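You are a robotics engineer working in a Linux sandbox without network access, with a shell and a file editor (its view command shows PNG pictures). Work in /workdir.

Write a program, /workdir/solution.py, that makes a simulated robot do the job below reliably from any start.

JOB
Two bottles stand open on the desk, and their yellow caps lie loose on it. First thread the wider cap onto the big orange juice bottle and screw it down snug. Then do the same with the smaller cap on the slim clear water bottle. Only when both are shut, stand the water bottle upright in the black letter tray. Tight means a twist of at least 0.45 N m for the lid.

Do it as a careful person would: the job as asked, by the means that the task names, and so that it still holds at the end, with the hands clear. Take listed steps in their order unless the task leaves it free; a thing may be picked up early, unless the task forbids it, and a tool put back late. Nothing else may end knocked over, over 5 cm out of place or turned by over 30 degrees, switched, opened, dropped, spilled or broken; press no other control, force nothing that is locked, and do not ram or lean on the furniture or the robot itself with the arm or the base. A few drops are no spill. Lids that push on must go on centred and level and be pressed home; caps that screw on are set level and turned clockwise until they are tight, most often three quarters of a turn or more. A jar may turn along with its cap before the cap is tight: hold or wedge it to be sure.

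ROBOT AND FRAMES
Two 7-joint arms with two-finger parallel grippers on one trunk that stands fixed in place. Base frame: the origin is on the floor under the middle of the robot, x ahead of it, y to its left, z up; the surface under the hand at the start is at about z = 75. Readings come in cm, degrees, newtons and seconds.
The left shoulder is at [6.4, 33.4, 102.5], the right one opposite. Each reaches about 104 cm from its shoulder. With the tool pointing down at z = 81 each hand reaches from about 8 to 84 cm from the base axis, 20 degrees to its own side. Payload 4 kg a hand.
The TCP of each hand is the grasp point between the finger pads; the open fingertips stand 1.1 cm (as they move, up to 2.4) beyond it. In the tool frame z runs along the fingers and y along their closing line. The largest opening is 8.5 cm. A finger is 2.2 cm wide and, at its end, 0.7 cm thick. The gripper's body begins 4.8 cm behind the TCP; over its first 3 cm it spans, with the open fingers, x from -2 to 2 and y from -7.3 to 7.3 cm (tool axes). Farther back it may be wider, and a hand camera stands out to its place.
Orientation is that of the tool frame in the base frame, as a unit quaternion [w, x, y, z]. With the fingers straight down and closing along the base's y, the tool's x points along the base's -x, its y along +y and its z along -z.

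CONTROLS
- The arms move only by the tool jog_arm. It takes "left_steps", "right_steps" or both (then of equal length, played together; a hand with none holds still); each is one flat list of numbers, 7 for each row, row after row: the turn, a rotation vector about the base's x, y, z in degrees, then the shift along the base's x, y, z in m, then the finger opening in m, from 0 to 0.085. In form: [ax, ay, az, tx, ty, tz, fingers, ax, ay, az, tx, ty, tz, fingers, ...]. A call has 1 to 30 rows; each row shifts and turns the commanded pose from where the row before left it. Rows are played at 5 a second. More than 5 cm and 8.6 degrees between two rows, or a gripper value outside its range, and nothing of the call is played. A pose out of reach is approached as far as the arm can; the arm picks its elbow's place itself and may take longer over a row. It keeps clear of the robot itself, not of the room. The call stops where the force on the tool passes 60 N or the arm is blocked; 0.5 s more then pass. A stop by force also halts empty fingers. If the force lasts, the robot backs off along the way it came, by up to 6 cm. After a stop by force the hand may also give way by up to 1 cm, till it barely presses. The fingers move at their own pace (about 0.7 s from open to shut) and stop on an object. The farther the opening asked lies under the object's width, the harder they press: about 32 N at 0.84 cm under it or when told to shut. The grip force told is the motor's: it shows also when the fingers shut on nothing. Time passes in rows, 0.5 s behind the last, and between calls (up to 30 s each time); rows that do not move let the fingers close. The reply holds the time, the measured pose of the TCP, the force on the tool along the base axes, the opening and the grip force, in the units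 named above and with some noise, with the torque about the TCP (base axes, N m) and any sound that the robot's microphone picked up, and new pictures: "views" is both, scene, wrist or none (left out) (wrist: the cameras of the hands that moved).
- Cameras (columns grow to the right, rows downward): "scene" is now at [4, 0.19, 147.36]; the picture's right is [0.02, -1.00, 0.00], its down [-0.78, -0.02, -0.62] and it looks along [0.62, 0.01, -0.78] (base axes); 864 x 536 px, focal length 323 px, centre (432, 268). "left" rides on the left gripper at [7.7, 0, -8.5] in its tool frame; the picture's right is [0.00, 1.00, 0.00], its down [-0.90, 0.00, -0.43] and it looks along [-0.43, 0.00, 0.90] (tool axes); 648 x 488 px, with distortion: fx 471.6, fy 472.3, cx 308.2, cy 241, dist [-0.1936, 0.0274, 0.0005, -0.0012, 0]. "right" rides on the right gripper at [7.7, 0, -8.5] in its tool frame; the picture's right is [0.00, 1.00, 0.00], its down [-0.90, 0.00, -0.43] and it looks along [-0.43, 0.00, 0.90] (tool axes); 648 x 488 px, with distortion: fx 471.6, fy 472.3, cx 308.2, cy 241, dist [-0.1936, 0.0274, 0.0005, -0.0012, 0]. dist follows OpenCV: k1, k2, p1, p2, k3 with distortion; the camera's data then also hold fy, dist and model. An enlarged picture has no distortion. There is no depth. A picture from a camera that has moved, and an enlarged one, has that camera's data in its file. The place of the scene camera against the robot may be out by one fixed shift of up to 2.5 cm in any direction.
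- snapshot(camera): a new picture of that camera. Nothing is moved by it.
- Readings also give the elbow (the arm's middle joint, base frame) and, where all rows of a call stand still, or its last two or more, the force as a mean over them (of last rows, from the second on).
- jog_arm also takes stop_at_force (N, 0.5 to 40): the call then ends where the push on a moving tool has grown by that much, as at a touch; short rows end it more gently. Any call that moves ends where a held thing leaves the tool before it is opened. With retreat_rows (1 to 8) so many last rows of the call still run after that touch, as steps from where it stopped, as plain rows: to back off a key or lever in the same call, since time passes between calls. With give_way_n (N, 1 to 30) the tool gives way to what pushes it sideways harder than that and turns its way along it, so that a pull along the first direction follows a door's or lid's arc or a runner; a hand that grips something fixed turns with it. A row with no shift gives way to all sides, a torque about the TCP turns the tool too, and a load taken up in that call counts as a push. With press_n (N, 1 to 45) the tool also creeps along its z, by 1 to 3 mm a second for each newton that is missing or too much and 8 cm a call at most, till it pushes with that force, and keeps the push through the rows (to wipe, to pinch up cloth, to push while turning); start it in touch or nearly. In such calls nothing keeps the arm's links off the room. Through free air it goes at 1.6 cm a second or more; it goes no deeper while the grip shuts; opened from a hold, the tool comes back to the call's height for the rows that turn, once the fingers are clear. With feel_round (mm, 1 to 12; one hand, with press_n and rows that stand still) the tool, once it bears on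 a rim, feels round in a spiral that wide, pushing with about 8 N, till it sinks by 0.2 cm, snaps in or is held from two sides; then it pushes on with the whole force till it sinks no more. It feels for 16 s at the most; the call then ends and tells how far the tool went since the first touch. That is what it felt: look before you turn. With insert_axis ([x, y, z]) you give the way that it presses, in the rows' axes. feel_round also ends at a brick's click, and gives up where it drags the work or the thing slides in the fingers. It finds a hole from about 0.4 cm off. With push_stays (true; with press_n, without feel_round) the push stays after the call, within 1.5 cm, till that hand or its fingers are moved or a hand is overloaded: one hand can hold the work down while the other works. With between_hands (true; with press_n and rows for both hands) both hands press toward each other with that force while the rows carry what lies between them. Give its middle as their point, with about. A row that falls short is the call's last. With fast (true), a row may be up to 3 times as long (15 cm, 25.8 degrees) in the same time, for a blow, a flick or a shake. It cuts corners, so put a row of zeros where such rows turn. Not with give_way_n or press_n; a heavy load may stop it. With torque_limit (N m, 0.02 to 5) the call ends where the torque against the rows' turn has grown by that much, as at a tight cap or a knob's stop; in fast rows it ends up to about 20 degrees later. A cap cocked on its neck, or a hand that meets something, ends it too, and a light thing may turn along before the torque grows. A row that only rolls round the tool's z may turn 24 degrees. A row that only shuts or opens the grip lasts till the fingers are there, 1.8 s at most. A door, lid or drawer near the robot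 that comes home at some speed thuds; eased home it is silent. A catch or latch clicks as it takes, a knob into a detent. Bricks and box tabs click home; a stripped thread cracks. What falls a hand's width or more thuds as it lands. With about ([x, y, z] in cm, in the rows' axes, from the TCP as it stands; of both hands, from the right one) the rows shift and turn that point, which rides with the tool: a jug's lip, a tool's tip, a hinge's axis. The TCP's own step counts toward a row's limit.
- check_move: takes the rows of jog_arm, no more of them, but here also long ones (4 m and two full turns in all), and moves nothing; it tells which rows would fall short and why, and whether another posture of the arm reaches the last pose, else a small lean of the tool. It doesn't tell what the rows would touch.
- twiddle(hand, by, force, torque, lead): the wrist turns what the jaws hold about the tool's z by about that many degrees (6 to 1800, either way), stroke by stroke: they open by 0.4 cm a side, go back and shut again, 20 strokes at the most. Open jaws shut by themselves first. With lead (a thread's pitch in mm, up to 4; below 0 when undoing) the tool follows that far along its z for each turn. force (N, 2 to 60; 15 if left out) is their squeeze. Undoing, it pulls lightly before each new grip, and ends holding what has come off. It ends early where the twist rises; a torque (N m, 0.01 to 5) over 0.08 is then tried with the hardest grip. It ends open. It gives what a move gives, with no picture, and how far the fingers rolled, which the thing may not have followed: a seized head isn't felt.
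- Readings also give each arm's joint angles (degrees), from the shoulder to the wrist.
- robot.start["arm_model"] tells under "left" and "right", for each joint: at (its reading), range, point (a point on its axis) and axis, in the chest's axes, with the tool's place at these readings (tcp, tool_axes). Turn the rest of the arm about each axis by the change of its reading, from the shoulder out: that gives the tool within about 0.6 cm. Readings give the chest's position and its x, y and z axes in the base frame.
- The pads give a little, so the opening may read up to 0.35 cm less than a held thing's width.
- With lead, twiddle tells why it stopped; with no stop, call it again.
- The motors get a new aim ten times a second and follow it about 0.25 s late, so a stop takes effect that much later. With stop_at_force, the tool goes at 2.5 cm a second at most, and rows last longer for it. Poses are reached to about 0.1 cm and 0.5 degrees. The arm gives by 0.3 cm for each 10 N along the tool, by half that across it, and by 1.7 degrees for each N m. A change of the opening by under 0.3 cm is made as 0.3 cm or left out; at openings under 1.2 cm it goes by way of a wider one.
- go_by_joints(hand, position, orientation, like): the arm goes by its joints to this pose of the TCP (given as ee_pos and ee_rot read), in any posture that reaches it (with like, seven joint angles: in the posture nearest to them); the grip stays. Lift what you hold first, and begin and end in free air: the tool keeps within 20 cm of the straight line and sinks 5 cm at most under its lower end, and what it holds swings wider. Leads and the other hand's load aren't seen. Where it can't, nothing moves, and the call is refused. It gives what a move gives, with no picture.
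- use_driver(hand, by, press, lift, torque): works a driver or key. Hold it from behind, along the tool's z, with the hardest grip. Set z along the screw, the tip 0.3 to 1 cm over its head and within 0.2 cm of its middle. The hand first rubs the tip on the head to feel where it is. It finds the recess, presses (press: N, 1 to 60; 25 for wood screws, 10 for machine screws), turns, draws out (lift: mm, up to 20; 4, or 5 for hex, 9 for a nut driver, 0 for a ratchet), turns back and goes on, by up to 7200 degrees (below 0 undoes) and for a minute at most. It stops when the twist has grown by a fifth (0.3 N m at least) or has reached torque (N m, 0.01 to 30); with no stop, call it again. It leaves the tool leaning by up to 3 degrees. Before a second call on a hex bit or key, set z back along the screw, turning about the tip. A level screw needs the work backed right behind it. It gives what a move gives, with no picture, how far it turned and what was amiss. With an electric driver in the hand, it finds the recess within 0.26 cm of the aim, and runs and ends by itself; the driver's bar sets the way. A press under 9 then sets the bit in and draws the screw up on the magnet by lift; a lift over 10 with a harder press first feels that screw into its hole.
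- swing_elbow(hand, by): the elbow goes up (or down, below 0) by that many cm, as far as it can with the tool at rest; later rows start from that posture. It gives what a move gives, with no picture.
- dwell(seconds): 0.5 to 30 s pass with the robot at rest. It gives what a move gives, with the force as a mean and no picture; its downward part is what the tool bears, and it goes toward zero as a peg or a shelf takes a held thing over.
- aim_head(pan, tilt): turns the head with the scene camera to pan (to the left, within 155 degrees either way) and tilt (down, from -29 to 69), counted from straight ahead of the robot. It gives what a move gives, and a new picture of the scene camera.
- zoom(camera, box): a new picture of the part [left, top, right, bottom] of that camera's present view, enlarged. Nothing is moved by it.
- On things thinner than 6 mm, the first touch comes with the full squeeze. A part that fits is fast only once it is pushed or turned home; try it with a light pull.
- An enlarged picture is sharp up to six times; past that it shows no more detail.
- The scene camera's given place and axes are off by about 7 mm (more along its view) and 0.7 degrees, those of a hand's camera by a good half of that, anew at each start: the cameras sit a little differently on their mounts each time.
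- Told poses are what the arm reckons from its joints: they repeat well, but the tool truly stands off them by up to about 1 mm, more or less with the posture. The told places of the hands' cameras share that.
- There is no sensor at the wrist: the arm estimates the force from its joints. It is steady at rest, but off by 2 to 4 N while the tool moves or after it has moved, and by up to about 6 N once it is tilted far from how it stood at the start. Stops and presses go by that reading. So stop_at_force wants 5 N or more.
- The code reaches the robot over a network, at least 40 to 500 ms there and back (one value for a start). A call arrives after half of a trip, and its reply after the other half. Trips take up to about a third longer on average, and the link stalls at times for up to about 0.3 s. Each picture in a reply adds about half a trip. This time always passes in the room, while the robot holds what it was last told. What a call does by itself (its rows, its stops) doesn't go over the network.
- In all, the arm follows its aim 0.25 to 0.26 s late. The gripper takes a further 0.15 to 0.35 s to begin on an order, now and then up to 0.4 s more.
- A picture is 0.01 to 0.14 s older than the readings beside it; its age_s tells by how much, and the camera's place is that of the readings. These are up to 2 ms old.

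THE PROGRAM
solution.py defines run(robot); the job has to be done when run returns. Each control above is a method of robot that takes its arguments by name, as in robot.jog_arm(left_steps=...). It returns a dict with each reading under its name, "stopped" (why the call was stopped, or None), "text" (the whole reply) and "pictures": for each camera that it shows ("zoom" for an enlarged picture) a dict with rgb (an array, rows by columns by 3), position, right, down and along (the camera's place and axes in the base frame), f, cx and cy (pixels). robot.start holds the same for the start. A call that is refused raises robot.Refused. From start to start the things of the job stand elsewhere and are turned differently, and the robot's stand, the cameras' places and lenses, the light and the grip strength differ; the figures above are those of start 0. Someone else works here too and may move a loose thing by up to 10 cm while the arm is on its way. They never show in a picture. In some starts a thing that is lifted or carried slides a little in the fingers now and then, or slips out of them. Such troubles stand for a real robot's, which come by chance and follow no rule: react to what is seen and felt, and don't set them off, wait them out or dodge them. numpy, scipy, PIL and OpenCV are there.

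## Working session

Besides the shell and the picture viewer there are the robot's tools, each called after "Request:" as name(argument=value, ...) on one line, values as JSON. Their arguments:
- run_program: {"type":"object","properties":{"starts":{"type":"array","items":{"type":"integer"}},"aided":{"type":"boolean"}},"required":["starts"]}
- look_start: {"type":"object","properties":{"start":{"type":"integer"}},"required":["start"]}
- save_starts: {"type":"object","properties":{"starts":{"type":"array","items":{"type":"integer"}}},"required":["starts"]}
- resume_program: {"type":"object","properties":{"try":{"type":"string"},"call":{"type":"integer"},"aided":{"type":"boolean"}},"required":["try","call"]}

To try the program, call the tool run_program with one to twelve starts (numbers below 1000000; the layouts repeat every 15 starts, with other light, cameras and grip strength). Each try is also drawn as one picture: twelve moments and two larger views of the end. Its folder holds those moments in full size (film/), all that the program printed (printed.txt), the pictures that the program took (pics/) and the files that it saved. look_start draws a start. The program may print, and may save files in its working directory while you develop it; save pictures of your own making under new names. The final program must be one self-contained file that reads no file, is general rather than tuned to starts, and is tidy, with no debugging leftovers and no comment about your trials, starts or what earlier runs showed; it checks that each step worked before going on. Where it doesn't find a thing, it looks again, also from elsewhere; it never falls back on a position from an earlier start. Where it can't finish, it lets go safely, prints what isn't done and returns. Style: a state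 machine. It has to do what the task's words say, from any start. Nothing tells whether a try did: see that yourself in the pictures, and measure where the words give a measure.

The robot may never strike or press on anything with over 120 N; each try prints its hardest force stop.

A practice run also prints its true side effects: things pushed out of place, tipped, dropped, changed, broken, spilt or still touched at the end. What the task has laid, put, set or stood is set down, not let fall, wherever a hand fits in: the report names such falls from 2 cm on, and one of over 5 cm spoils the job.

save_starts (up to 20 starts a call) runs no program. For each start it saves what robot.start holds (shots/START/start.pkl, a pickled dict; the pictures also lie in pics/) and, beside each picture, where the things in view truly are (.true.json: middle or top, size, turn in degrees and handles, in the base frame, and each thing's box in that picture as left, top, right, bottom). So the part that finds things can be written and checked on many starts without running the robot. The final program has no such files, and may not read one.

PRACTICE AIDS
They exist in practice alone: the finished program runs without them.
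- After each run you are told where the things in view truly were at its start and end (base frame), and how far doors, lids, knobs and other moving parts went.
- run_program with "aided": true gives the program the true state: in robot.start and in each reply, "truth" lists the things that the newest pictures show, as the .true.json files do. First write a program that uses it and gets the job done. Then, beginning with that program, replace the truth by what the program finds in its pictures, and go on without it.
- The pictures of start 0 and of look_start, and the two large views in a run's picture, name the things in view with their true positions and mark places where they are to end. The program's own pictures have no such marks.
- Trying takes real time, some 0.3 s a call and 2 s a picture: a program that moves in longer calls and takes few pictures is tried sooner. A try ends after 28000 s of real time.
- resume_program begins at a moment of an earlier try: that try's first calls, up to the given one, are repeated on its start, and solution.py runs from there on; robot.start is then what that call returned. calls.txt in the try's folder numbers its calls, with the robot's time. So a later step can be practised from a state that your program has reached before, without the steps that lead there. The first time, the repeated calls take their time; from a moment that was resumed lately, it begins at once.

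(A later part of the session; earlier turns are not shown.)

```bash
cd /workdir; python3 -c "
import pickle,json
from PIL import Image
ims=[]
for i in range(20):
    for c in ['scene','left','right']:
        im=Image.open(f'shots/{i}/pics/000_{c}.png')
        for t in json.load(open(f'shots/{i}/pics/000_{c}.true.json'))['things']:
            if 'orange' in t['name'] and c!='scene' and 'box' in t:
                b=t['box']; 
                if b[0]>2 and b[1]>2 and b[2]<646 and b[3]<486:
                    cx=(b[0]+b[2])//2; cy=(b[1]+b[3])//2
                    ims.append(im.crop((cx-130,cy-130,cx+130,cy+130)).resize((400,400),Image.LANCZOS)); print(i,c,t['yaw'])
o=Image.new('RGB',(1600,1200))
for j,im in enumerate(ims[:12]): o.paste(im,(400*(j%4),400*(j//4)))
o.save('pics/oj.png')
"
```

```text
0 right 60.0
2 right -67.0
3 right 178.0
4 right -157.0
5 right -78.0
6 right -46.0
7 left -151.0
7 right -151.0
8 right -12.0
10 right 164.0
11 right 122.0
12 right 134.0
14 right 129.0
17 right -67.0
18 right 178.0
19 right -157.0
```

View /workdir/pics/oj.png

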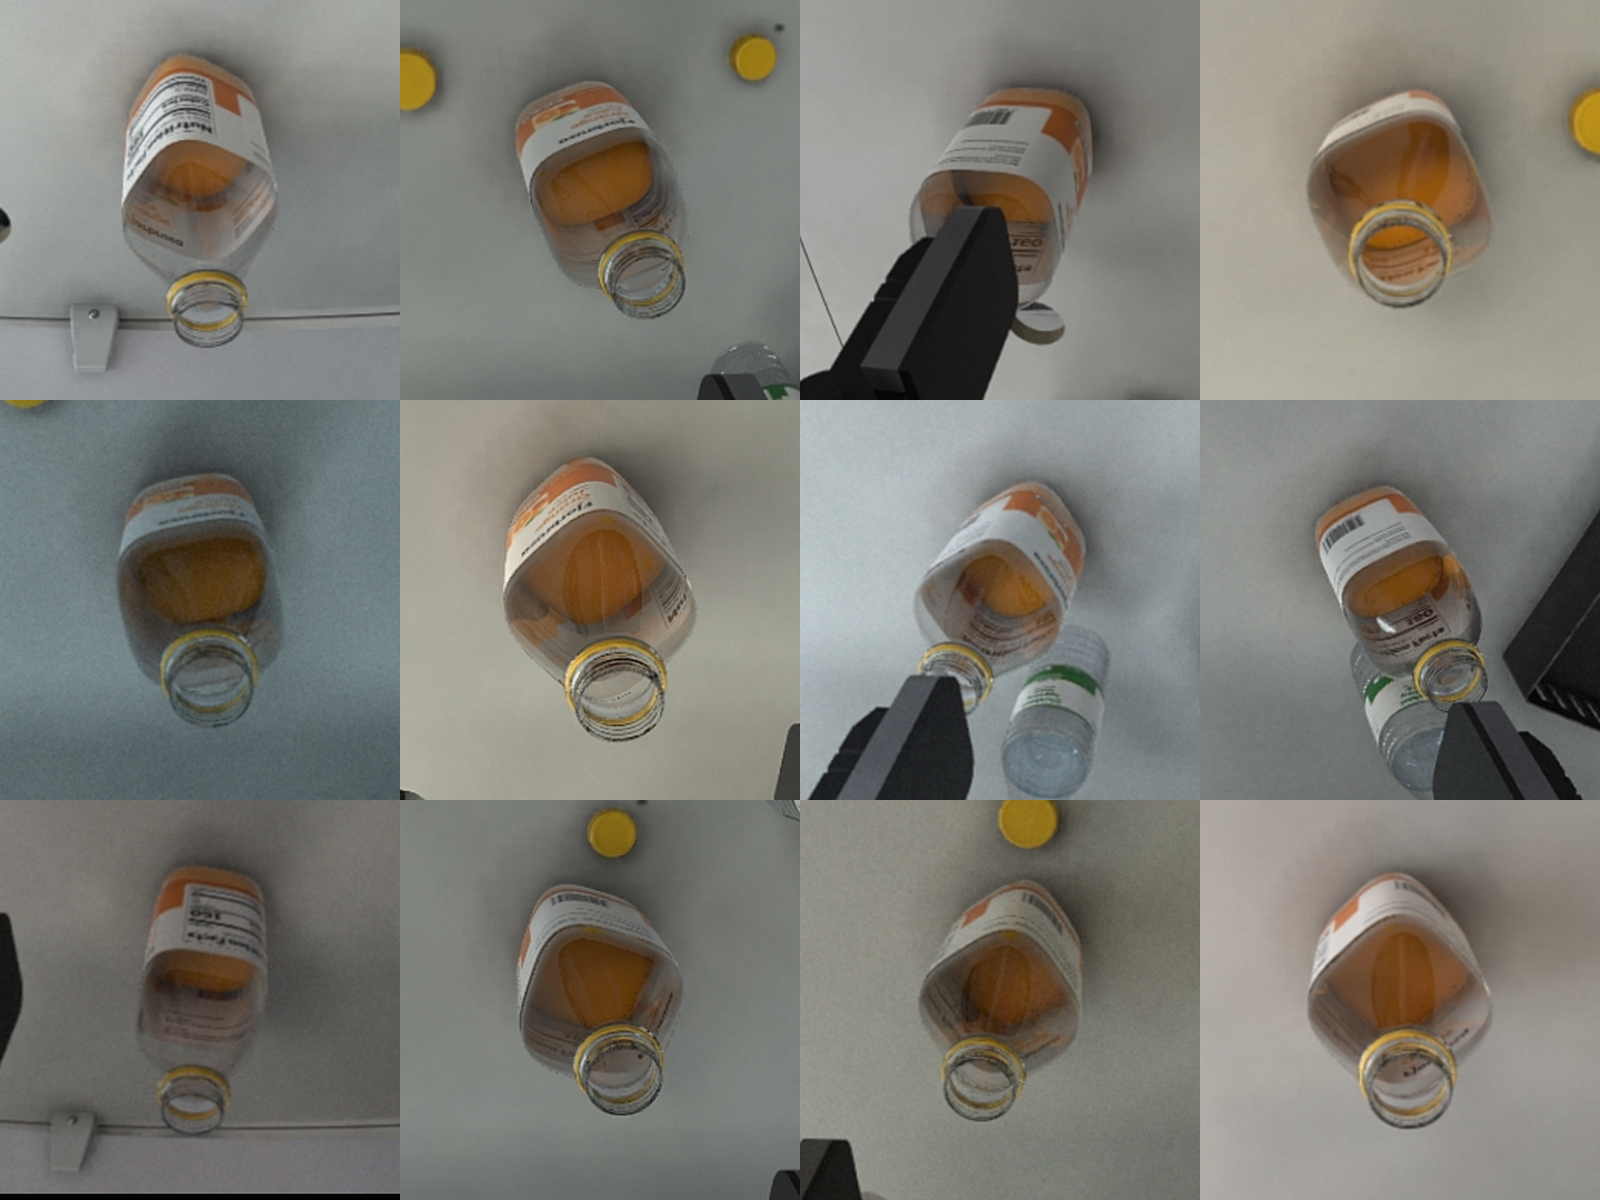

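```bash
mkdir -p /workdir/dev; cd /workdir; cat > dev/lib.py <<'EOF'
import numpy as np, math, pickle
from scipy.spatial.transform import Rotation as Rot
np.set_printoptions(precision=2, suppress=True, linewidth=160)
def q2R(q): return Rot.from_quat([q[1],q[2],q[3],q[0]]).as_matrix()
def R2q(R):
    x,y,z,w=Rot.from_matrix(R).as_quat(); return [float(w),float(x),float(y),float(z)]
def rz(a):
    a=math.radians(a); c,s=math.cos(a),math.sin(a); return np.array([[c,-s,0],[s,c,0],[0,0,1.]])
def ry(a):
    a=math.radians(a); c,s=math.cos(a),math.sin(a); return np.array([[c,0,s],[0,1,0],[-s,0,c]])
DOWN=np.diag([-1.,1,-1])
def tool(yaw,pitch=90): return rz(yaw)@ry(pitch-90)@DOWN
def rod(a,t):
    K=np.array([[0,-a[2],a[1]],[a[2],0,-a[0]],[-a[1],a[0],0]]); return np.eye(3)+math.sin(t)*K+(1-math.cos(t))*K@K
class Arm:
    def __init__(s,start,h):
        m=start['arm_model'][h]; C=np.array(start['chest axes']).T; c=np.array(start['chest position'])
        s.at=np.array(m['at']); s.rng=np.array(m['range']); s.P=np.array(m['point'])@C.T+c
        s.A=np.array(m['axis'])@C.T; s.A/=np.linalg.norm(s.A,axis=1)[:,None]
        s.t=C@np.array(m['tcp'])+c; s.R=Rot.from_matrix(C@np.array(m['tool_axes']).T).as_matrix()
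    def fk(s,q):
        R=np.eye(3); t=np.zeros(3); P=[];A=[]
        for i in range(7):
            P.append(R@s.P[i]+t); A.append(R@s.A[i])
            Ri=rod(s.A[i],math.radians(q[i]-s.at[i])); t=t+R@(s.P[i]-Ri@s.P[i]); R=R@Ri
        return R@s.t+t,R@s.R,np.array(P),np.array(A)
    def ik(s,p,R,q0,it=80):
        q=np.array(q0,float)
        for _ in range(it):
            t,Rc,P,A=s.fk(q)
            e=np.r_[p-t,20*Rot.from_matrix(R@Rc.T).as_rotvec()]
            if np.linalg.norm(e)<0.02: return q
            J=np.r_[np.cross(A,t-P).T,20*A.T]
            d=J.T@np.linalg.solve(J@J.T+4*np.eye(6),e); d*=min(1,0.3/np.abs(d).max())
            q=np.clip(q+np.degrees(d),s.rng[:,0]+3,s.rng[:,1]-3)
        return None
class Bot:
    def __init__(s,robot):
        s.r=robot; s.s=robot.start; s.grip={h:min(.085,s.s[h+'_finger_gap']/100) for h in('left','right')}
    def pos(s,h): return np.array(s.s[h+'_ee_pos'])
    def rot(s,h): return q2R(s.s[h+'_ee_rot'])
    def show(s,h,tag=''):
        r=s.s
        print(f"[{r['clock']:.1f}] {tag} {h} p={s.pos(h)} gap={r[h+'_finger_gap']} gf={r[h+'_grasp_force']} F={r[h+'_wrist_force']} T={r[h+'_wrist_torque']} q={r[h+'_joint angles']} stop={r['stopped']}")
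    def rows(s,h,rows,**k):
        s.s=s.r.jog_arm(**{h+'_steps':[float(v) for r in rows for v in r]},**k); return s.s
    def move(s,h,p,R=None,grip=None,step=4.,astep=7.,**k):
        if grip is not None: s.grip[h]=grip/100
        d=np.array(p,float)-s.pos(h); w=np.zeros(3) if R is None else np.degrees(Rot.from_matrix(R@s.rot(h).T).as_rotvec())
        n=max(1,math.ceil(np.linalg.norm(d)/step),math.ceil(np.linalg.norm(w)/astep))
        row=[*(w/n),*(d/n/100),s.grip[h]]
        while n>0:
            m=min(n,30); n-=m
            kk=dict(k)
            if n>0: kk.pop('views',None)
            s.rows(h,[row]*m,**kk)
            if s.s['stopped']: break
        return s.s
    def fingers(s,h,g,**k):
        s.grip[h]=g/100; return s.rows(h,[[0]*6+[g/100]]*3,**k)
    def joints(s,h,p,R,like=None):
        k={} if like is None else {'like':[float(v) for v in like]}
        s.s=s.r.go_by_joints(hand=h,position=[float(v) for v in p],orientation=R2q(R),**k); return s.s
EOF
cat > dev/t.py <<'EOF'
import sys; sys.path.insert(0,'/workdir/dev')
from lib import *
s=pickle.load(open('shots/0/start.pkl','rb'))
for h in ('left','right'):
    a=Arm(s,h); t,R,P,A=a.fk(np.zeros(7)); print(h,t);print(R);print(P);print(A)
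for i in range(20):
    s=pickle.load(open(f'shots/{i}/start.pkl','rb')); print(i,s['left_joint angles'],s['right_joint angles'], s['left_ee_rot'], s['right_ee_rot'],[round(s['pictures'][c]['f']) for c in ('left','right')],s['pictures']['left']['dist'], s['pictures']['left']['rgb'].shape,s['left_finger_gap'])
EOF
python3 dev/t.py
```

```text
left [  5.97  32.88 206.94]
[[-1.  0. -0.]
 [-0. -1.  0.]
 [-0.  0.  1.]]
[[  5.98  33.02  89.64]
 [  5.97  33.56 102.48]
 [  5.98  34.2  123.52]
 [  5.98  33.56 144.56]
 [  5.98  32.93 165.39]
 [  5.98  32.9  175.99]
 [  5.97  32.89 192.74]]
[[ 0.  0. -1.]
 [-0.  1.  0.]
 [-0. -0.  1.]
 [-0.  1. -0.]
 [-0. -0.  1.]
 [-0.  1.  0.]
 [-0.  0.  1.]]
right [  5.99 -32.86 206.94]
[[-1.  0. -0.]
 [-0. -1. -0.]
 [-0. -0.  1.]]
[[  6.   -32.98  89.64]
 [  6.01 -33.52 102.48]
 [  6.01 -34.15 123.52]
 [  6.01 -33.52 144.55]
 [  6.   -32.88 165.4 ]
 [  6.   -32.87 175.99]
 [  5.99 -32.85 192.74]]
[[ 0.  0.  1.]
 [-0.  1.  0.]
 [ 0.  0. -1.]
 [-0.  1.  0.]
 [ 0.  0. -1.]
 [-0.  1.  0.]
 [ 0.  0. -1.]]
0 [40.9, 12.1, 2.2, 69.3, -0.5, 98.5, 141.1] [49.0, 21.2, 77.9, 82.7, -20.8, 92.4, -152.9] [0.001, -0.001, 1.0, -0.001] [0.001, 0.0, 1.0, 0.0] [472, 472] [-0.19  0.03  0.   -0.    0.  ] (488, 648, 3) 8.51
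1 [39.4, 13.4, -1.6, 74.1, 0.4, 92.5, 139.0] [-39.2, 20.0, -78.7, 85.9, 19.6, 89.9, 141.4] [0.0, 0.0, 1.0, 0.0] [0.001, -0.002, 1.0, 0.001] [472, 472] [-0.19  0.03  0.   -0.    0.  ] (488, 648, 3) 8.51
2 [10.6, 20.3, -27.3, 78.8, 9.3, 83.1, 142.4] [118.4, -25.5, 72.2, 85.7, 24.9, 101.6, 137.2] [0.0, 0.0, 1.0, 0.0] [0.0, 0.0, 1.0, -0.001] [472, 472] [-0.19  0.03  0.   -0.    0.  ] (488, 648, 3) 8.53
3 [17.8, 20.5, -19.5, 72.9, 6.6, 87.7, 143.6] [-31.2, 18.2, -69.1, 84.1, 17.0, 89.2, 142.9] [0.0, 0.0, 1.0, -0.001] [0.0, 0.0, 1.0, 0.0] [472, 472] [-0.19  0.03  0.   -0.    0.  ] (488, 648, 3) 8.53
4 [22.3, 23.5, -17.5, 72.7, 6.9, 84.8, 140.9] [42.3, 20.7, 81.9, 81.8, -20.6, 94.6, -142.9] [0.0, 0.0, 1.0, 0.0] [0.002, 0.001, 1.0, -0.001] [472, 472] [-0.19  0.03  0.   -0.    0.  ] (488, 648, 3) 8.53
5 [36.4, 9.9, -1.7, 77.5, 0.2, 92.5, 141.8] [-28.9, 18.6, -68.1, 82.1, 17.3, 90.7, 142.1] [0.0, -0.001, 1.0, -0.002] [0.0, 0.0, 1.0, -0.001] [472, 472] [-0.19  0.03  0.   -0.    0.  ] (488, 648, 3) 8.5
6 [14.6, 21.3, -24.0, 76.9, 8.5, 83.5, 141.9] [-44.6, 33.0, -87.0, 81.1, 33.2, 95.8, 142.0] [0.0, -0.001, 1.0, -0.001] [0.001, 0.0, 1.0, 0.0] [472, 472] [-0.19  0.03  0.   -0.    0.  ] (488, 648, 3) 8.53
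7 [24.5, 3.4, -7.6, 78.4, 0.4, 98.3, 147.8] [33.1, 5.0, 0.1, 74.7, 0.0, 100.3, 147.0] [-0.001, -0.002, 1.0, 0.0] [0.0, 0.0, 1.0, 0.0] [472, 472] [-0.19  0.03  0.   -0.    0.  ] (488, 648, 3) 8.52
8 [30.8, 7.2, -5.3, 77.3, 0.6, 95.5, 144.0] [-46.5, 22.1, -89.2, 83.8, 22.2, 95.4, 139.6] [0.0, -0.001, 1.0, 0.0] [0.0, 0.0, 1.0, 0.0] [472, 472] [-0.19  0.03  0.   -0.    0.  ] (488, 648, 3) 8.53
9 [15.3, 19.5, -21.9, 67.9, 7.2, 93.8, 144.5] [-40.4, 29.8, -78.4, 80.8, 29.2, 92.2, 145.0] [0.0, 0.0, 1.0, 0.0] [0.0, 0.0, 1.0, 0.0] [472, 472] [-0.19  0.03  0.   -0.    0.  ] (488, 648, 3) 8.52
10 [-2.1, 15.6, -36.2, 75.7, 9.1, 91.6, 147.1] [35.3, 7.2, -0.2, 79.4, -0.1, 93.4, 144.5] [0.0, 0.0, 1.0, 0.0] [0.0, 0.0, 1.0, 0.001] [472, 472] [-0.19  0.03  0.   -0.    0.  ] (488, 648, 3) 8.51
11 [24.8, 23.7, -15.6, 60.0, 6.2, 96.9, 141.6] [112.5, -30.2, 62.3, 88.4, 27.4, 104.9, 133.9] [0.001, -0.001, 1.0, -0.001] [0.0, -0.001, 1.0, 0.0] [472, 472] [-0.19  0.03  0.   -0.    0.  ] (488, 648, 3) 8.51
12 [37.2, 28.6, 0.5, 42.6, -0.2, 108.7, 143.4] [-51.4, 31.8, -91.5, 80.9, 32.1, 98.4, 145.0] [0.001, 0.002, 1.0, 0.0] [0.0, -0.001, 1.0, 0.001] [472, 472] [-0.19  0.03  0.   -0.    0.  ] (488, 648, 3) 8.51
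13 [0.3, 15.7, -33.2, 78.3, 8.5, 88.4, 147.1] [-22.0, 13.8, -54.8, 75.0, 11.2, 96.7, 149.1] [0.001, -0.002, 1.0, 0.0] [0.0, 0.002, 1.0, 0.002] [472, 472] [-0.19  0.03  0.   -0.    0.  ] (488, 648, 3) 8.53
14 [21.4, 8.0, -16.9, 80.1, 2.3, 92.2, 141.9] [17.7, 2.6, -14.2, 81.8, 0.6, 95.8, 148.3] [0.0, 0.0, 1.0, 0.0] [-0.001, -0.001, 1.0, 0.0] [472, 472] [-0.19  0.03  0.   -0.    0.  ] (488, 648, 3) 8.5
15 [26.3, 13.8, -18.8, 65.8, 4.5, 101.1, 136.3] [-35.3, 5.1, 20.6, 76.0, -1.9, 99.1, -124.4] [0.0, -0.001, 1.0, 0.0] [0.001, -0.001, 1.0, 0.0] [472, 472] [-0.19  0.03  0.   -0.    0.  ] (488, 648, 3) 8.53
16 [11.1, 18.5, -25.3, 72.1, 7.8, 91.0, 144.9] [116.7, -23.7, 71.6, 81.3, 23.5, 105.3, 140.0] [0.0, 0.0, 1.0, 0.0] [0.002, -0.002, 1.0, -0.001] [472, 472] [-0.19  0.03  0.   -0.    0.  ] (488, 648, 3) 8.52
17 [27.5, 7.5, -9.2, 75.9, 1.2, 96.7, 143.4] [-48.7, 29.3, -83.2, 84.7, 29.0, 91.4, 147.1] [0.0, -0.002, 1.0, 0.0] [-0.001, 0.0, 1.0, 0.001] [472, 472] [-0.19  0.03  0.   -0.    0.  ] (488, 648, 3) 8.52
18 [33.9, 12.3, -7.1, 69.3, 1.5, 98.5, 139.3] [-33.8, 16.8, -70.8, 79.1, 15.9, 94.9, 145.3] [0.0, 0.0, 1.0, 0.0] [0.001, 0.0, 1.0, 0.0] [472, 472] [-0.19  0.03  0.   -0.    0.  ] (488, 648, 3) 8.51
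19 [25.3, 37.5, -14.4, 49.1, 8.8, 94.2, 143.8] [82.3, -16.4, 57.0, 83.9, 14.2, 104.8, 157.2] [0.001, -0.001, 1.0, 0.001] [-0.001, 0.0, 1.0, -0.001] [472, 472] [-0.19  0.03  0.   -0.    0.  ] (488, 648, 3) 8.53
```

```bash
cd /workdir; cat > solution.py <<'EOF'
import sys,os; sys.path.insert(0,'/workdir/dev')
from lib import *
def best(arm,p,R,qn):
    rng=np.random.default_rng(0); out=[]
    for k in range(30):
        q0=np.array([rng.uniform(-90,90),rng.uniform(0,60),rng.uniform(-40,40),rng.uniform(40,120),rng.uniform(-170,170),rng.uniform(-100,100),rng.uniform(-170,170)])
        q=arm.ik(p,R,q0)
        if q is not None:
            m=np.min(np.minimum(q-arm.rng[:,0],arm.rng[:,1]-q)); e=arm.fk(q)[2][3][2]
            out.append((-min(m,30)*3-e+0.02*np.abs(q-qn).sum(),q))
    return min(out,key=lambda o:o[0])[1]
def run(robot):
    print(os.getcwd())
    b=Bot(robot); print(robot.start['truth'])
    arm=Arm(robot.start,'right')
    robot.zoom(camera='scene',box=[290,80,470,230])
    robot.zoom(camera='scene',box=[620,80,820,230])
    c=np.array([66.1,-33.0,0])
    R=tool(-30,25); d=R[:,2].copy(); d[2]=0; d/=np.linalg.norm(d)
    p=c-d*16+[0,0,102]
    q=best(arm,p,R,np.array(b.s['right_joint angles'])); print(q)
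    b.joints('right',p,R,q); b.show('right'); print(b.s['text'])
    b.move('right',c-d*16+[0,0,89],views='both'); b.show('right'); print(b.s['text'])
    robot.zoom(camera='right',box=[200,20,420,220])
    b.move('right',c-d*10+[0,0,96],views='both'); b.show('right')
    robot.zoom(camera='right',box=[220,130,400,300])
    robot.zoom(camera='scene',box=[440,140,640,300])
    for z in (94.8,93,92,91,90,89,88,86,84):
        b.move('right',c-d*7+[0,0,z+3]); b.move('right',c+[0,0,z],stop_at_force=8); b.show('right',f'at {z}')
        b.fingers('right',0); b.fingers('right',0,views='wrist' if z in(93,90,86) else 'none'); b.show('right',f'  shut {z}')
        b.fingers('right',8.5); b.move('right',c-d*7+[0,0,z+3])
    print(robot.snapshot(camera='scene')['truth'])
EOF
```

```text
(no output)
```

Request:
run_program(starts=[0], aided=true)

```text
start 0: the program ran to its end; ended at 104 s after 63 calls; force stops 0; side effects: none; picture: runs/002_start0/film.png
truly, at the start (base frame, cm): orange juice bottle middle [66.1, -33.0, 85.4], turned 60.0 degrees; water bottle middle [48.2, 10.4, 85.6], turned 63.0 degrees; letter tray top [45.2, 36.9, 75.4], turned 176.0 degrees; lid middle [42.0, -34.0, 75.7], turned 90.0 degrees; lid middle [40.0, -10.0, 75.6], turned 90.0 degrees
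truly, at the end (base frame, cm): orange juice bottle middle [66.3, -33.1, 85.4], turned 58.0 degrees; water bottle middle [48.2, 10.4, 85.6], turned 63.0 degrees; letter tray top [45.2, 36.9, 75.4], turned 176.0 degrees; lid middle [42.0, -34.0, 75.7], turned 90.0 degrees; lid middle [40.0, -10.0, 75.6], turned 90.0 degrees; phone stand middle [94.7, -30.9, 76.0], turned 99.0 degrees
truly, parts that move: ball head camera plate turns from 0 (shut) to 120 (open) degrees: -0 at the start, -0 to -0 on the way, -0 at the end
=31.7 F=[2.1, 0.7, 2.0] T=[-0.05, 0.08, -0.11] q=[11.6, 43.2, -13.4, 118.3, -60.8, -61.7, -156.0] stop=None
[58.8] at 90 right p=[ 66.1  -33.13  89.92] gap=8.51 gf=0.0 F=[1.0, 0.9, 1.7] T=[-0.18, -0.16, -0.05] q=[11.4, 44.7, -13.6, 118.5, -59.8, -62.8, -157.7] stop=None
[62.0]   shut 90 right p=[ 66.12 -33.08  90.01] gap=7.32 gf=31.9 F=[1.1, 1.0, 3.4] T=[0.02, 0.03, -0.24] q=[11.5, 44.6, -13.7, 118.5, -59.8, -62.8, -157.6] stop=None
[69.2] at 89 right p=[ 66.13 -33.08  89.  ] gap=8.51 gf=0.1 F=[0.3, 0.3, 2.3] T=[-0.05, 0.17, -0.05] q=[12.0, 46.0, -12.9, 118.5, -59.0, -63.2, -159.2] stop=None
[72.5]   shut 89 right p=[ 66.14 -33.06  89.03] gap=8.07 gf=31.7 F=[0.3, 0.6, 2.9] T=[0.16, 0.13, -0.13] q=[12.0, 46.0, -12.9, 118.5, -59.0, -63.2, -159.1] stop=None
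[79.4] at 88 right p=[ 66.07 -33.    87.91] gap=8.51 gf=0.0 F=[0.5, 0.5, 3.1] T=[-0.06, 0.0, -0.03] q=[11.8, 47.8, -13.4, 118.4, -58.2, -64.6, -160.3] stop=None
[82.2]   shut 88 right p=[ 66.04 -33.02  87.91] gap=8.15 gf=31.8 F=[0.6, 0.8, 2.6] T=[-0.08, 0.03, -0.25] q=[11.8, 47.8, -13.4, 118.5, -58.1, -64.6, -160.4] stop=None
[88.9] at 86 right p=[ 66.1  -33.05  86.01] gap=8.51 gf=0.2 F=[1.3, 0.7, 2.3] T=[-0.04, -0.03, -0.02] q=[12.4, 50.5, -12.4, 118.2, -56.7, -65.5, -163.0] stop=None
[91.7]   shut 86 right p=[ 66.1  -33.03  86.04] gap=8.11 gf=32.0 F=[1.0, 1.0, 3.7] T=[-0.03, 0.08, -0.14] q=[12.4, 50.5, -12.4, 118.3, -56.6, -65.5, -163.0] stop=None
[98.5] at 84 right p=[ 66.12 -32.99  83.99] gap=8.51 gf=0.2 F=[2.7, 1.2, 1.6] T=[-0.03, -0.04, -0.45] q=[12.3, 53.7, -12.5, 117.7, -55.2, -67.4, -165.1] stop=None
[101.2]   shut 84 right p=[ 66.1  -33.    83.97] gap=8.11 gf=32.0 F=[2.9, 0.8, 1.8] T=[0.05, 0.01, -0.4] q=[12.3, 53.7, -12.5, 117.8, -55.2, -67.4, -165.1] stop=None
[{'name': 'orange juice bottle', 'centre': [66.3, -33.1, 85.4], 'size': [8.2, 8.2, 20.8], 'yaw': 58.0, 'tilt': 0, 'foot_top_z': [75.0, 95.8]}, {'name': 'water bottle', 'centre': [48.2, 10.4, 85.6], 'size': [6.4, 6.4, 21.3], 'yaw': 63.0, 'tilt': 0, 'foot_top_z': [75.0, 96.3]}, {'name': 'letter tray', 'top': [45.2, 36.9, 75.4], 'size': [24.0, 33.0], 'yaw': 176.0}, {'name': 'lid', 'centre': [42.0, -34.0, 75.7], 'size': [4.1, 4.1, 1.5], 'yaw': 90.0, 'tilt': 0, 'foot_top_z': [75.0, 76.5]}, {'name': 'lid', 'centre': [40.0, -10.0, 75.6], 'size': [3.2, 3.2, 1.3], 'yaw': 90.0, 'tilt': 0, 'foot_top_z': [75.0, 76.3]}, {'name': 'phone stand', 'centre': [94.7, -30.9, 76.0], 'size': [5.7, 5.7, 2.1], 'yaw': 99.0, 'tilt': 0, 'foot_top_z': [75.0, 77.1]}]
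```

```bash
cd /workdir; ls runs/002_start0 runs/002_start0/pics; cut -c1-330 runs/002_start0/printed.txt | head -60; head -20 runs/002_start0/calls.txt | cut -c1-200
```

```text
runs/002_start0:
calls.txt
film
film.png
pics
printed.txt
solution.py

runs/002_start0/pics:
000_left.json
000_left.png
000_right.json
000_right.png
000_scene.json
000_scene.png
001_zoom.json
001_zoom.png
002_zoom.json
002_zoom.png
005_right.json
005_right.png
005_scene.json
005_scene.png
006_zoom.json
006_zoom.png
007_right.json
007_right.png
007_scene.json
007_scene.png
008_zoom.json
008_zoom.png
009_zoom.json
009_zoom.png
021_right.json
021_right.png
044_right.json
044_right.png
067_right.json
067_right.png
078_scene.json
078_scene.png
/workdir/runs/002_start0
[{'name': 'orange juice bottle', 'centre': [66.1, -33.0, 85.4], 'size': [8.2, 8.2, 20.8], 'yaw': 60.0, 'tilt': 0, 'foot_top_z': [75.0, 95.8]}, {'name': 'water bottle', 'centre': [48.2, 10.4, 85.6], 'size': [6.4, 6.4, 21.3], 'yaw': 63.0, 'tilt': 0, 'foot_top_z': [75.0, 96.3]}, {'name': 'letter tray', 'top': [45.2, 36.9, 75.4], 's
[  23.69   23.16  -27.06  127.51  -89.13  -71.93 -145.1 ]
[9.4]  right p=[ 52.27 -25.01 102.01] gap=8.51 gf=0.1 F=[2.9, 0.0, 0.1] T=[0.03, -0.17, -0.17] q=[25.4, 22.7, -24.8, 127.3, -89.6, -70.7, -144.6] stop=None
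clock: 9.4
left_ee_pos: [36.9, 7.56, 117.35]
left_ee_rot: [0.001, -0.001, 1.0, -0.001]
left_wrist_force: [0.3, 1.2, 0.2]
left_wrist_torque: [-0.25, 0.08, -0.07]
left_finger_gap: 8.51
left_grasp_force: 0.1
left_joint angles: [40.9, 12.1, 2.2, 69.3, -0.5, 98.5, 141.1]
left_elbow: [13.01, 27.59, 143.61]
right_ee_pos: [52.27, -25.01, 102.01]
right_ee_rot: [0.517, 0.219, 0.815, -0.139]
right_wrist_force: [2.9, 0.0, 0.1]
right_wrist_torque: [0.03, -0.17, -0.17]
right_finger_gap: 8.51
right_grasp_force: 0.1
right_joint angles: [25.4, 22.7, -24.8, 127.3, -89.6, -70.7, -144.6]
right_elbow: [20.69, -26.7, 141.38]
chest position: [-0.01, 0.02, 102.48]
chest axes: [[1.0, 0.0, 0.0], [0.0, 1.0, 0.0], [0.0, 0.0, 1.0]]
head pan, tilt: [1.1, 51.7]
[10.8]  right p=[ 52.23 -24.95  89.  ] gap=8.51 gf=0.0 F=[1.6, -0.1, 1.6] T=[0.04, -0.01, 0.14] q=[29.8, 45.3, -20.6, 132.0, -76.9, -77.9, -171.5] stop=None
clock: 10.8
left_ee_pos: [36.89, 7.57, 117.36]
left_ee_rot: [0.001, -0.001, 1.0, -0.001]
left_wrist_force: [0.3, 1.2, 0.2]
left_wrist_torque: [-0.26, 0.09, -0.07]
left_finger_gap: 8.51
left_grasp_force: 0.1
left_joint angles: [40.9, 12.1, 2.2, 69.3, -0.4, 98.5, 141.1]
left_elbow: [13.01, 27.59, 143.61]
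right_ee_pos: [52.23, -24.95, 89.0]
right_ee_rot: [0.519, 0.219, 0.815, -0.14]
right_wrist_force: [1.6, -0.1, 1.6]
right_wrist_torque: [0.04, -0.01, 0.14]
right_finger_gap: 8.51
right_grasp_force: 0.0
right_joint angles: [29.8, 45.3, -20.6, 132.0, -76.9, -77.9, -171.5]
right_elbow: [32.1, -18.7, 132.3]
right joints allow a turn about the tool's z of: [0.0, -350.0]
chest position: [-0.01, 0.02, 102.48]
chest axes: [[1.0, 0.0, 0.0], [0.0, 1.0, 0.0], [0.0, 0.0, 1.0]]
head pan, tilt: [1.1, 51.7]
[12.3]  right p=[ 57.39 -28.09  96.05] gap=8.51 gf=0.0 F=[0.4, 0.9, 0.1] T=[-0.32, -0.25, -0.05] q=[20.6, 32.9, -19.0, 127.2, -75.4, -67.4, -154.3] stop=None
[17.0] at 94.8 right p=[ 66.08 -33.01  94.79] gap=8.51 gf=0.1 F=[1.8, -0.3, 1.9] T=[-0.13, 0.01, 0.12] q=[10.4, 37.8, -15.2, 117.7, -65.0, -59.3, -149.8] stop=None
[20.2]   shut 94.8 right p=[ 66.05 -32.99  94.78] gap=3.59 gf=31.8 F=[1.8, 0.1, 2.0] T=[-0.18, -0.02, 0.01] q=[10.6, 38.0, -15.1, 117.9, -64.6, -59.8, -150.4] stop=None
[27.5] at 93 right p=[ 66.08 -32.98  93.05] gap=8.51 gf=0.1 F=[0.7, 0.4, 0.8] T=[-0.06, -0.2, -0.06] q=[11.2, 40.2, -14.1, 118.2, -62.8, -60.4, -153.5] stop=None
[30.6]   shut 93 right p=[ 66.13 -33.    93.28] gap=4.41 gf=28.8 F=[-0.4, -0.1, 5.0] T=[-0.1, -0.22, 0.1] q=[11.2, 39.9, -14.1, 118.0, -63.1, -60.2, -152.9] stop=None
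[37.8] at 92 right p=[ 66.21 -33.03  92.04] gap=8.51 gf=0.0 F=[1.4, 0.3, 2.5] T=[0.1, 0.09, -0.08] q=[11.0, 41.8, -14.3, 118.1, -61.9, -61.3, -154.5] stop=None
[40.8]   shut 92 right p=[ 66.16 -33.03  92.2 ] gap=5.43 gf=30.6 F=[1.9, 0.6, 3.8] T=[-0.19, -0.13, -0.28] q=[11.0, 41.7, -14.3, 118.4, -61.4, -61.7, -154.9] stop=None
[48.0] at 91 right p=[ 66.16 -33.04  90.91] gap=8.51 gf=0.0 F=[2.8, -0.4, 1.7] T=[-0.04, 0.16, -0.07] q=[11.6, 43.3, -13.4, 118.4, -60.7, -61.8, -156.3] stop=None
[51.4]   shut 91 right p=[ 66.18 -33.02  90.98] gap=6.52 gf=31.7 F=[2.1, 0.7, 2.0] T=[-0.05, 0.08, -0.11] q=[11.6, 43.2, -13.4, 118.3, -60.8, -61.7, -156.0] stop=None
[58.8] at 90 right p=[ 66.1  -33.13  89.92] gap=8.51 gf=0.0 F=[1.0, 0.9, 1.7] T=[-0.18, -0.16, -0.05] q=[11.4, 44.7, -13.6, 118.5, -59.8, -62.8, -157.7] stop=None
[62.0]   shut 90 right p=[ 66.12 -33.08  90.01] gap=7.32 gf=31.9 F=[1.1, 1.0, 3.4] T=[0.02, 0.03, -0.24] q=[11.5, 44.6, -13.7, 118.5, -59.8, -62.8, -157.6] stop=None
[69.2] at 89 right p=[ 66.13 -33.08  89.  ] gap=8.51 gf=0.1 F=[0.3, 0.3, 2.3] T=[-0.05, 0.17, -0.05] q=[12.0, 46.0, -12.9, 118.5, -59.0, -63.2, -159.2] stop=None
[72.5]   shut 89 right p=[ 66.14 -33.06  89.03] gap=8.07 gf=31.7 F=[0.3, 0.6, 2.9] T=[0.16, 0.13, -0.13] q=[12.0, 46.0, -12.9, 118.5, -59.0, -63.2, -159.1] stop=None
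[79.4] at 88 right p=[ 66.07 -33.    87.91] gap=8.51 gf=0.0 F=[0.5, 0.5, 3.1] T=[-0.06, 0.0, -0.03] q=[11.8, 47.8, -13.4, 118.4, -58.2, -64.6, -160.3] stop=None
1 0.1 s zoom
2 0.2 s zoom
3 9.4 s go_by_joints
4 10.8 s jog_arm
5 10.9 s zoom
6 12.3 s jog_arm
7 12.5 s zoom
8 12.6 s zoom
9 13.4 s jog_arm
10 17.0 s jog_arm
11 19.0 s jog_arm
12 20.2 s jog_arm
13 22.2 s jog_arm
14 23.1 s jog_arm
15 23.9 s jog_arm
16 27.5 s jog_arm
17 29.5 s jog_arm
18 30.6 s jog_arm
19 32.5 s jog_arm
20 33.5 s jog_arm
```

View /workdir/runs/002_start0/film.png

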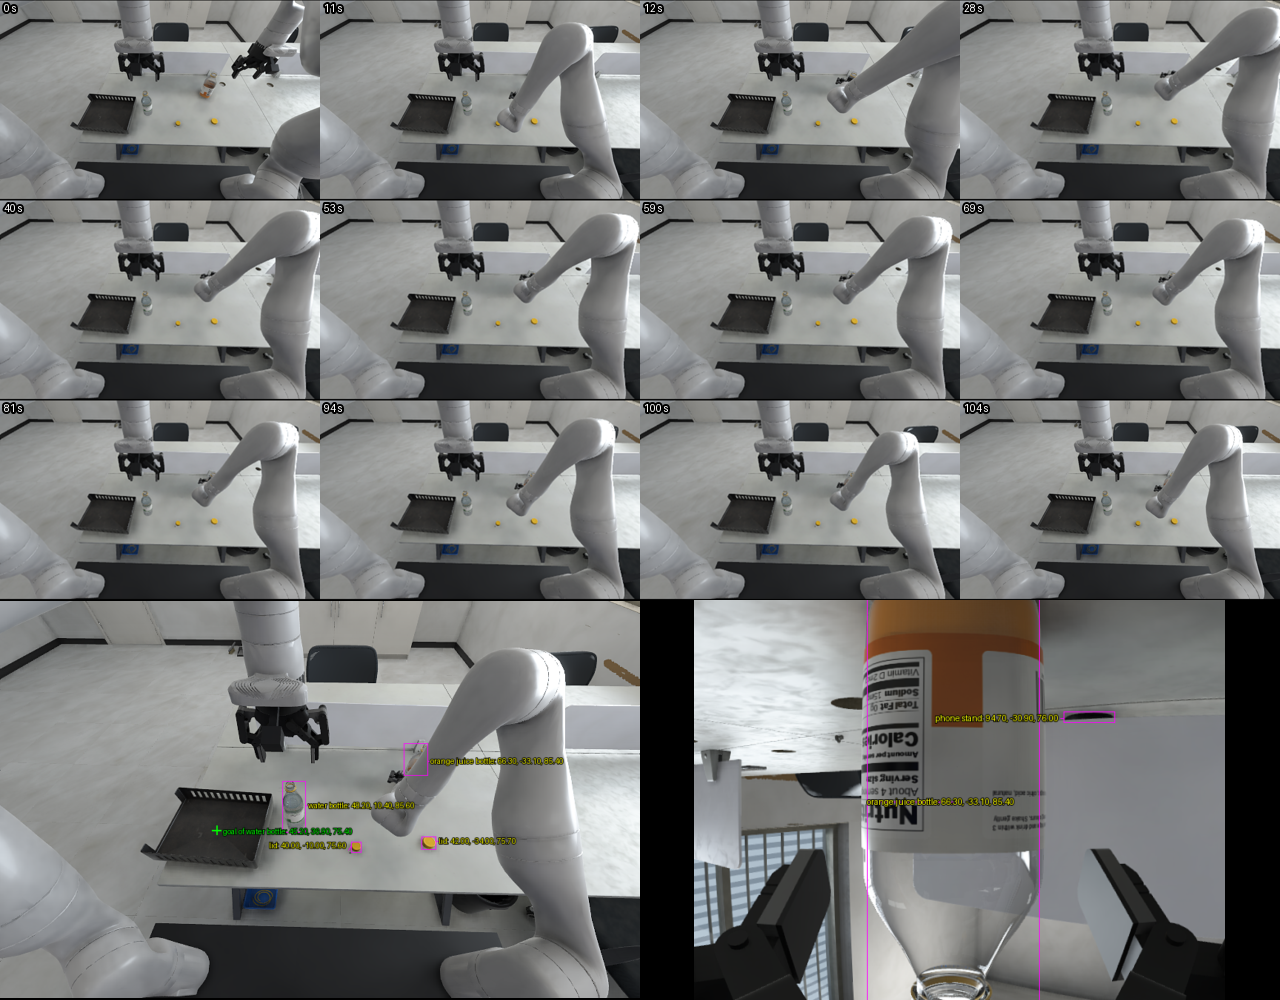

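```bash
cd /workdir; cat > dev/mont.py <<'EOF'
import sys
from PIL import Image, ImageDraw
out,cols,w=sys.argv[1],int(sys.argv[2]),int(sys.argv[3]); fs=sys.argv[4:]
ims=[Image.open(f).convert('RGB') for f in fs]
ims=[im.resize((w,int(im.height*w/im.width)),Image.LANCZOS) for im in ims]
h=max(im.height for im in ims); rows=(len(ims)+cols-1)//cols
o=Image.new('RGB',(cols*w,rows*h))
for j,(im,f) in enumerate(zip(ims,fs)):
    ImageDraw.Draw(im).text((3,3),'/'.join(f.split('/')[-3::2]),fill=(255,0,0)); o.paste(im,(w*(j%cols),h*(j//cols)))
o.save(out)
EOF
P=runs/002_start0/pics; python3 dev/mont.py pics/a.png 3 560 $P/001_zoom.png $P/002_zoom.png $P/005_right.png $P/007_right.png $P/008_zoom.png $P/044_right.png; cat $P/008_zoom.json; python3 -c "
from PIL import Image
print([Image.open('$P/'+f).size for f in ('001_zoom.png','002_zoom.png','006_zoom.png','008_zoom.png')])"
```

```text
{"position": [47.85, -22.72, 92.71], "right": [0.5, 0.8661, -0.0018], "down": [-0.0029, 0.0037, 1.0], "along": [0.866, -0.5, 0.0043], "f": 1332.7, "cx": 318.4, "cy": 319.2, "age_s": 0.09}[(864, 536), (864, 536), (648, 488), (648, 488)]
```

View /workdir/pics/a.png

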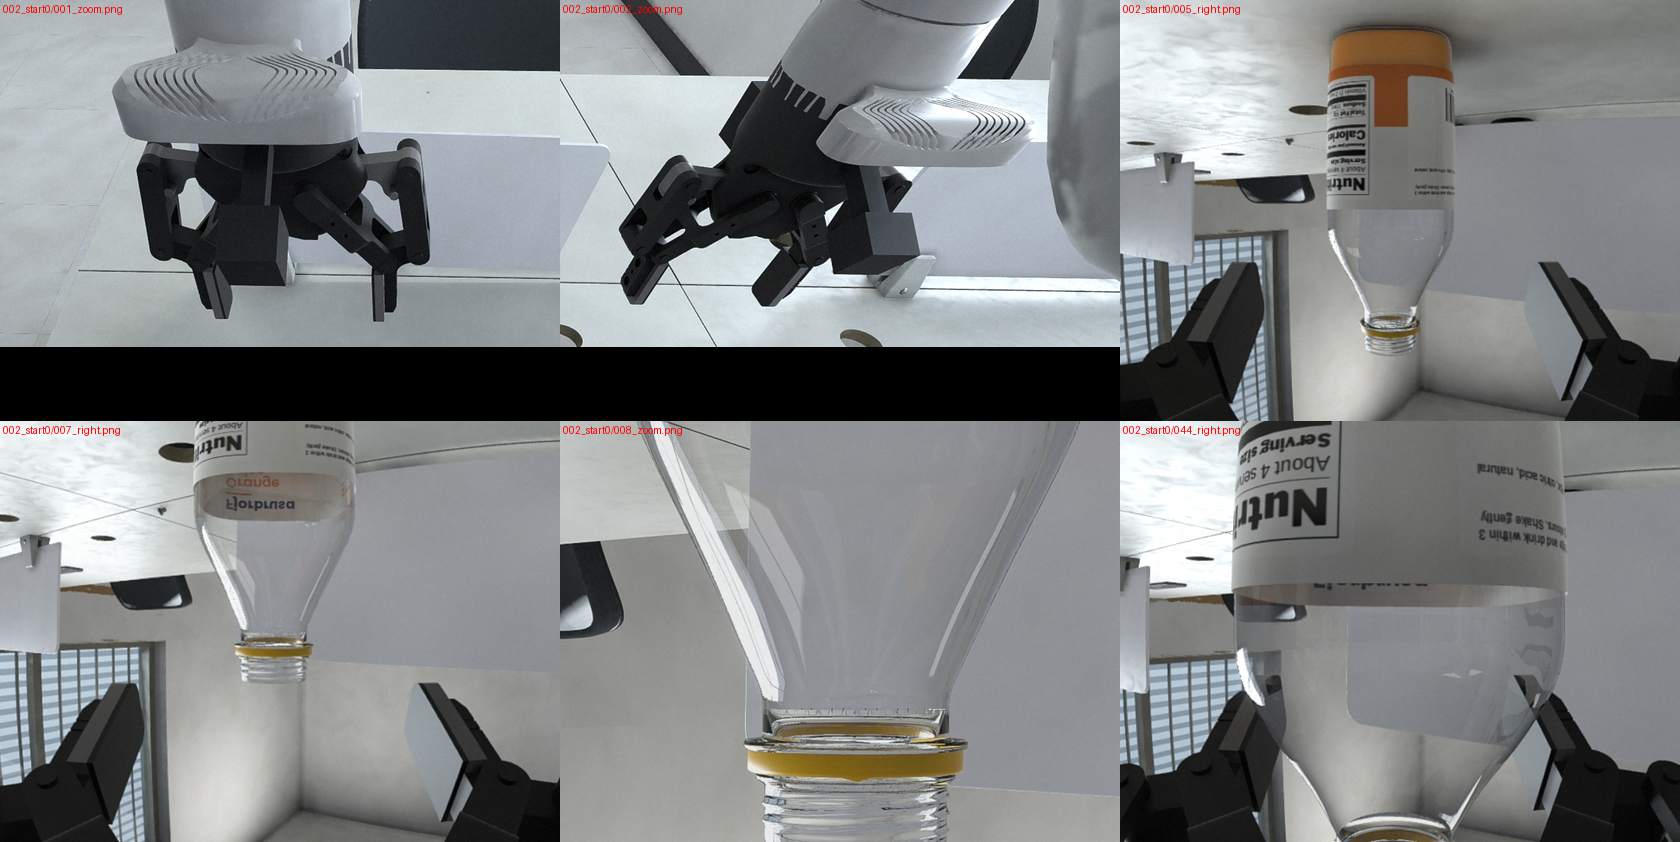

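```bash
cd /workdir; cat >> dev/lib.py <<'EOF'
def best(arm,p,R,qn,q7=None):
    rng=np.random.default_rng(0); out=[]
    for k in range(30):
        q0=np.array([rng.uniform(-90,90),rng.uniform(0,60),rng.uniform(-40,40),rng.uniform(40,120),rng.uniform(-170,170),rng.uniform(-100,100),rng.uniform(-170,170)])
        q=arm.ik(p,R,q0)
        if q is not None:
            m=np.min(np.minimum(q-arm.rng[:,0],arm.rng[:,1]-q)); e=arm.fk(q)[2][3][2]
            out.append((-min(m,30)*3-e+0.02*np.abs(q-qn).sum(),q))
    return min(out,key=lambda o:o[0])[1]
def extra(s):
    return [l for l in s['text'].split('\n') if not l.startswith(('left_','right_','chest','head','clock','truth'))]
EOF
cat > solution.py <<'EOF'
import sys,os; sys.path.insert(0,'/workdir/dev')
from lib import *
def run(robot):
    b=Bot(robot)
    L=Arm(robot.start,'left'); Ra=Arm(robot.start,'right')
    cap=np.array([42.,-34,0]); c=np.array([66.1,-33.0,0])
    q=np.array([0,20,0,90,0,70,160.]); R=tool(-20); q=Ra.ik(cap+[0,0,105],R,q); print(q)
    b.joints('right',cap+[0,0,105],R,q); b.show('right')
    robot.snapshot(camera='right')
    b.move('right',cap+[0,0,83],R,grip=6,views='wrist'); 
    b.move('right',cap+[0,0,77.45],R,stop_at_force=8); b.show('right')
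    b.fingers('right',0); b.fingers('right',0,views='wrist'); b.show('right')
    b.move('right',cap+[0,0,110],R,views='wrist'); b.show('right')
    b.move('right',[45,-55,112],R)
    RL=tool(-30,30); d=RL[:,2].copy(); d[2]=0; d/=np.linalg.norm(d)
    p=c-d*0.5+[0,0,108]
    q=best(L,c-d*0.5+[0,0,86],RL,np.array(b.s['left_joint angles'])); print(q); q=L.ik(p,RL,q); print(q)
    b.joints('left',p,RL,q); b.show('left')
    b.move('left',c-d*0.5+[0,0,97],RL,views='wrist'); b.show('left')
    b.move('left',c-d*0.5+[0,0,85.5],RL,stop_at_force=8); b.show('left')
    b.fingers('left',0); b.fingers('left',0,views='wrist'); b.show('left')
    b.move('right',c+[0,0,106],R,views='both'); b.show('right'); print(extra(b.s))
    b.move('right',c+[0,0,99],R,views='wrist'); b.show('right')
    b.move('right',c+[0,0,96],R,stop_at_force=6,step=0.2); b.show('right'); print(extra(b.s))
    b.rows('right',[[0]*7]*10,press_n=8,views='wrist'); b.show('right','press'); print(extra(b.s))
    for k in range(11):
        b.rows('right',[[0,0,-6,0,0,0,0]]*5,press_n=8,torque_limit=0.5); b.show('right',f'turn {k}'); b.show('left'); print(extra(b.s))
        if b.s['stopped']: break
    print(robot.snapshot(camera='right')['truth'])
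EOF
```

```text
(no output)
```

Request:
run_program(starts=[0], aided=true)

```text
start 0: the program ran to its end; ended at 69 s after 27 calls; force stops 0; side effects: juice is still touched; juice/cap is still touched; picture: runs/003_start0/film.png
truly, at the start (base frame, cm): orange juice bottle middle [66.1, -33.0, 85.4], turned 60.0 degrees; water bottle middle [48.2, 10.4, 85.6], turned 63.0 degrees; letter tray top [45.2, 36.9, 75.4], turned 176.0 degrees; lid middle [42.0, -34.0, 75.7], turned 90.0 degrees; lid middle [40.0, -10.0, 75.6], turned 90.0 degrees
truly, at the end (base frame, cm): orange juice bottle middle [66.1, -33.0, 85.4], turned 60.0 degrees; water bottle middle [48.2, 10.4, 85.6], turned 63.0 degrees; lid middle [66.1, -33.0, 95.4], turned -167.0 degrees; phone stand middle [94.7, -30.9, 76.0], turned 99.0 degrees; lid middle [40.0, -10.0, 75.6], turned 90.0 degrees
.0] turn 5 right p=[ 66.11 -33.    97.2 ] gap=4.05 gf=32.0 F=[-1.7, -0.7, 8.6] T=[0.07, -0.07, 0.2] q=[0.6, 43.5, 1.7, 55.3, -1.1, 81.1, -19.2] stop=None
[64.0]  left p=[ 65.68 -32.78  85.46] gap=8.11 gf=32.0 F=[-0.7, -1.5, -1.6] T=[0.43, -0.14, 0.34] q=[56.6, 66.0, 3.9, 60.5, 98.7, 19.6, 64.3] stop=None
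["right joints allow a turn about the tool's z of: [170.0, -220.0]"]
[65.7] turn 6 right p=[ 66.11 -33.    97.17] gap=4.05 gf=31.5 F=[-1.4, 0.1, 7.3] T=[-0.23, 0.0, 0.18] q=[3.5, 43.5, 8.4, 55.5, -5.8, 81.2, -46.6] stop=None
[65.7]  left p=[ 65.68 -32.77  85.46] gap=8.11 gf=32.1 F=[-0.1, -2.6, -1.4] T=[0.21, -0.13, 0.36] q=[56.6, 66.0, 3.9, 60.5, 98.8, 19.6, 64.3] stop=None
["right joints allow a turn about the tool's z of: [140.0, -250.0]"]
[67.3] turn 7 right p=[ 66.14 -32.99  97.16] gap=4.05 gf=31.8 F=[-0.7, 0.0, 6.1] T=[0.04, 0.09, -0.03] q=[6.3, 43.8, 15.0, 55.6, -10.4, 81.6, -73.8] stop=None
[67.3]  left p=[ 65.69 -32.77  85.46] gap=8.11 gf=31.9 F=[-1.9, -0.9, -0.7] T=[0.57, -0.06, 0.34] q=[56.6, 66.0, 3.9, 60.5, 98.8, 19.6, 64.2] stop=None
["right joints allow a turn about the tool's z of: [110.0, -280.0]"]
[68.8] turn 8 right p=[ 66.12 -32.99  97.15] gap=4.05 gf=32.0 F=[-0.1, 0.9, -0.2] T=[-0.06, 0.12, -0.29] q=[7.9, 44.0, 18.8, 55.7, -13.1, 82.0, -89.5] stop=stopped in row 4 (right hand): the torque grew by the amount asked; the commanded pose is now the measured one
[68.8]  left p=[ 65.66 -32.77  85.46] gap=8.11 gf=31.6 F=[1.4, -1.1, -0.7] T=[0.29, 0.15, 0.42] q=[56.7, 65.9, 4.1, 60.7, 99.2, 19.4, 63.8] stop=stopped in row 4 (right hand): the torque grew by the amount asked; the commanded pose is now the measured one
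["right joints allow a turn about the tool's z of: [100.0, -290.0]", 'stopped in row 4 (right hand): the torque grew by the amount asked; the commanded pose is now the measured one']
[{'name': 'orange juice bottle', 'centre': [66.1, -33.0, 85.4], 'size': [8.2, 8.2, 20.8], 'yaw': 60.0, 'tilt': 0, 'foot_top_z': [75.0, 95.8]}, {'name': 'water bottle', 'centre': [48.2, 10.4, 85.6], 'size': [6.4, 6.4, 21.3], 'yaw': 63.0, 'tilt': 0, 'foot_top_z': [75.0, 96.3]}, {'name': 'lid', 'centre': [66.1, -33.0, 95.4], 'size': [4.1, 4.1, 1.5], 'yaw': -167.0, 'tilt': 0, 'foot_top_z': [94.7, 96.2]}, {'name': 'phone stand', 'centre': [94.7, -30.9, 76.0], 'size': [5.7, 5.7, 2.1], 'yaw': 99.0, 'tilt': 0, 'foot_top_z': [75.0, 77.1]}, {'name': 'lid', 'centre': [40.0, -10.0, 75.6], 'size': [3.2, 3.2, 1.3], 'yaw': 90.0, 'tilt': 0, 'foot_top_z': [75.0, 76.3]}]
```

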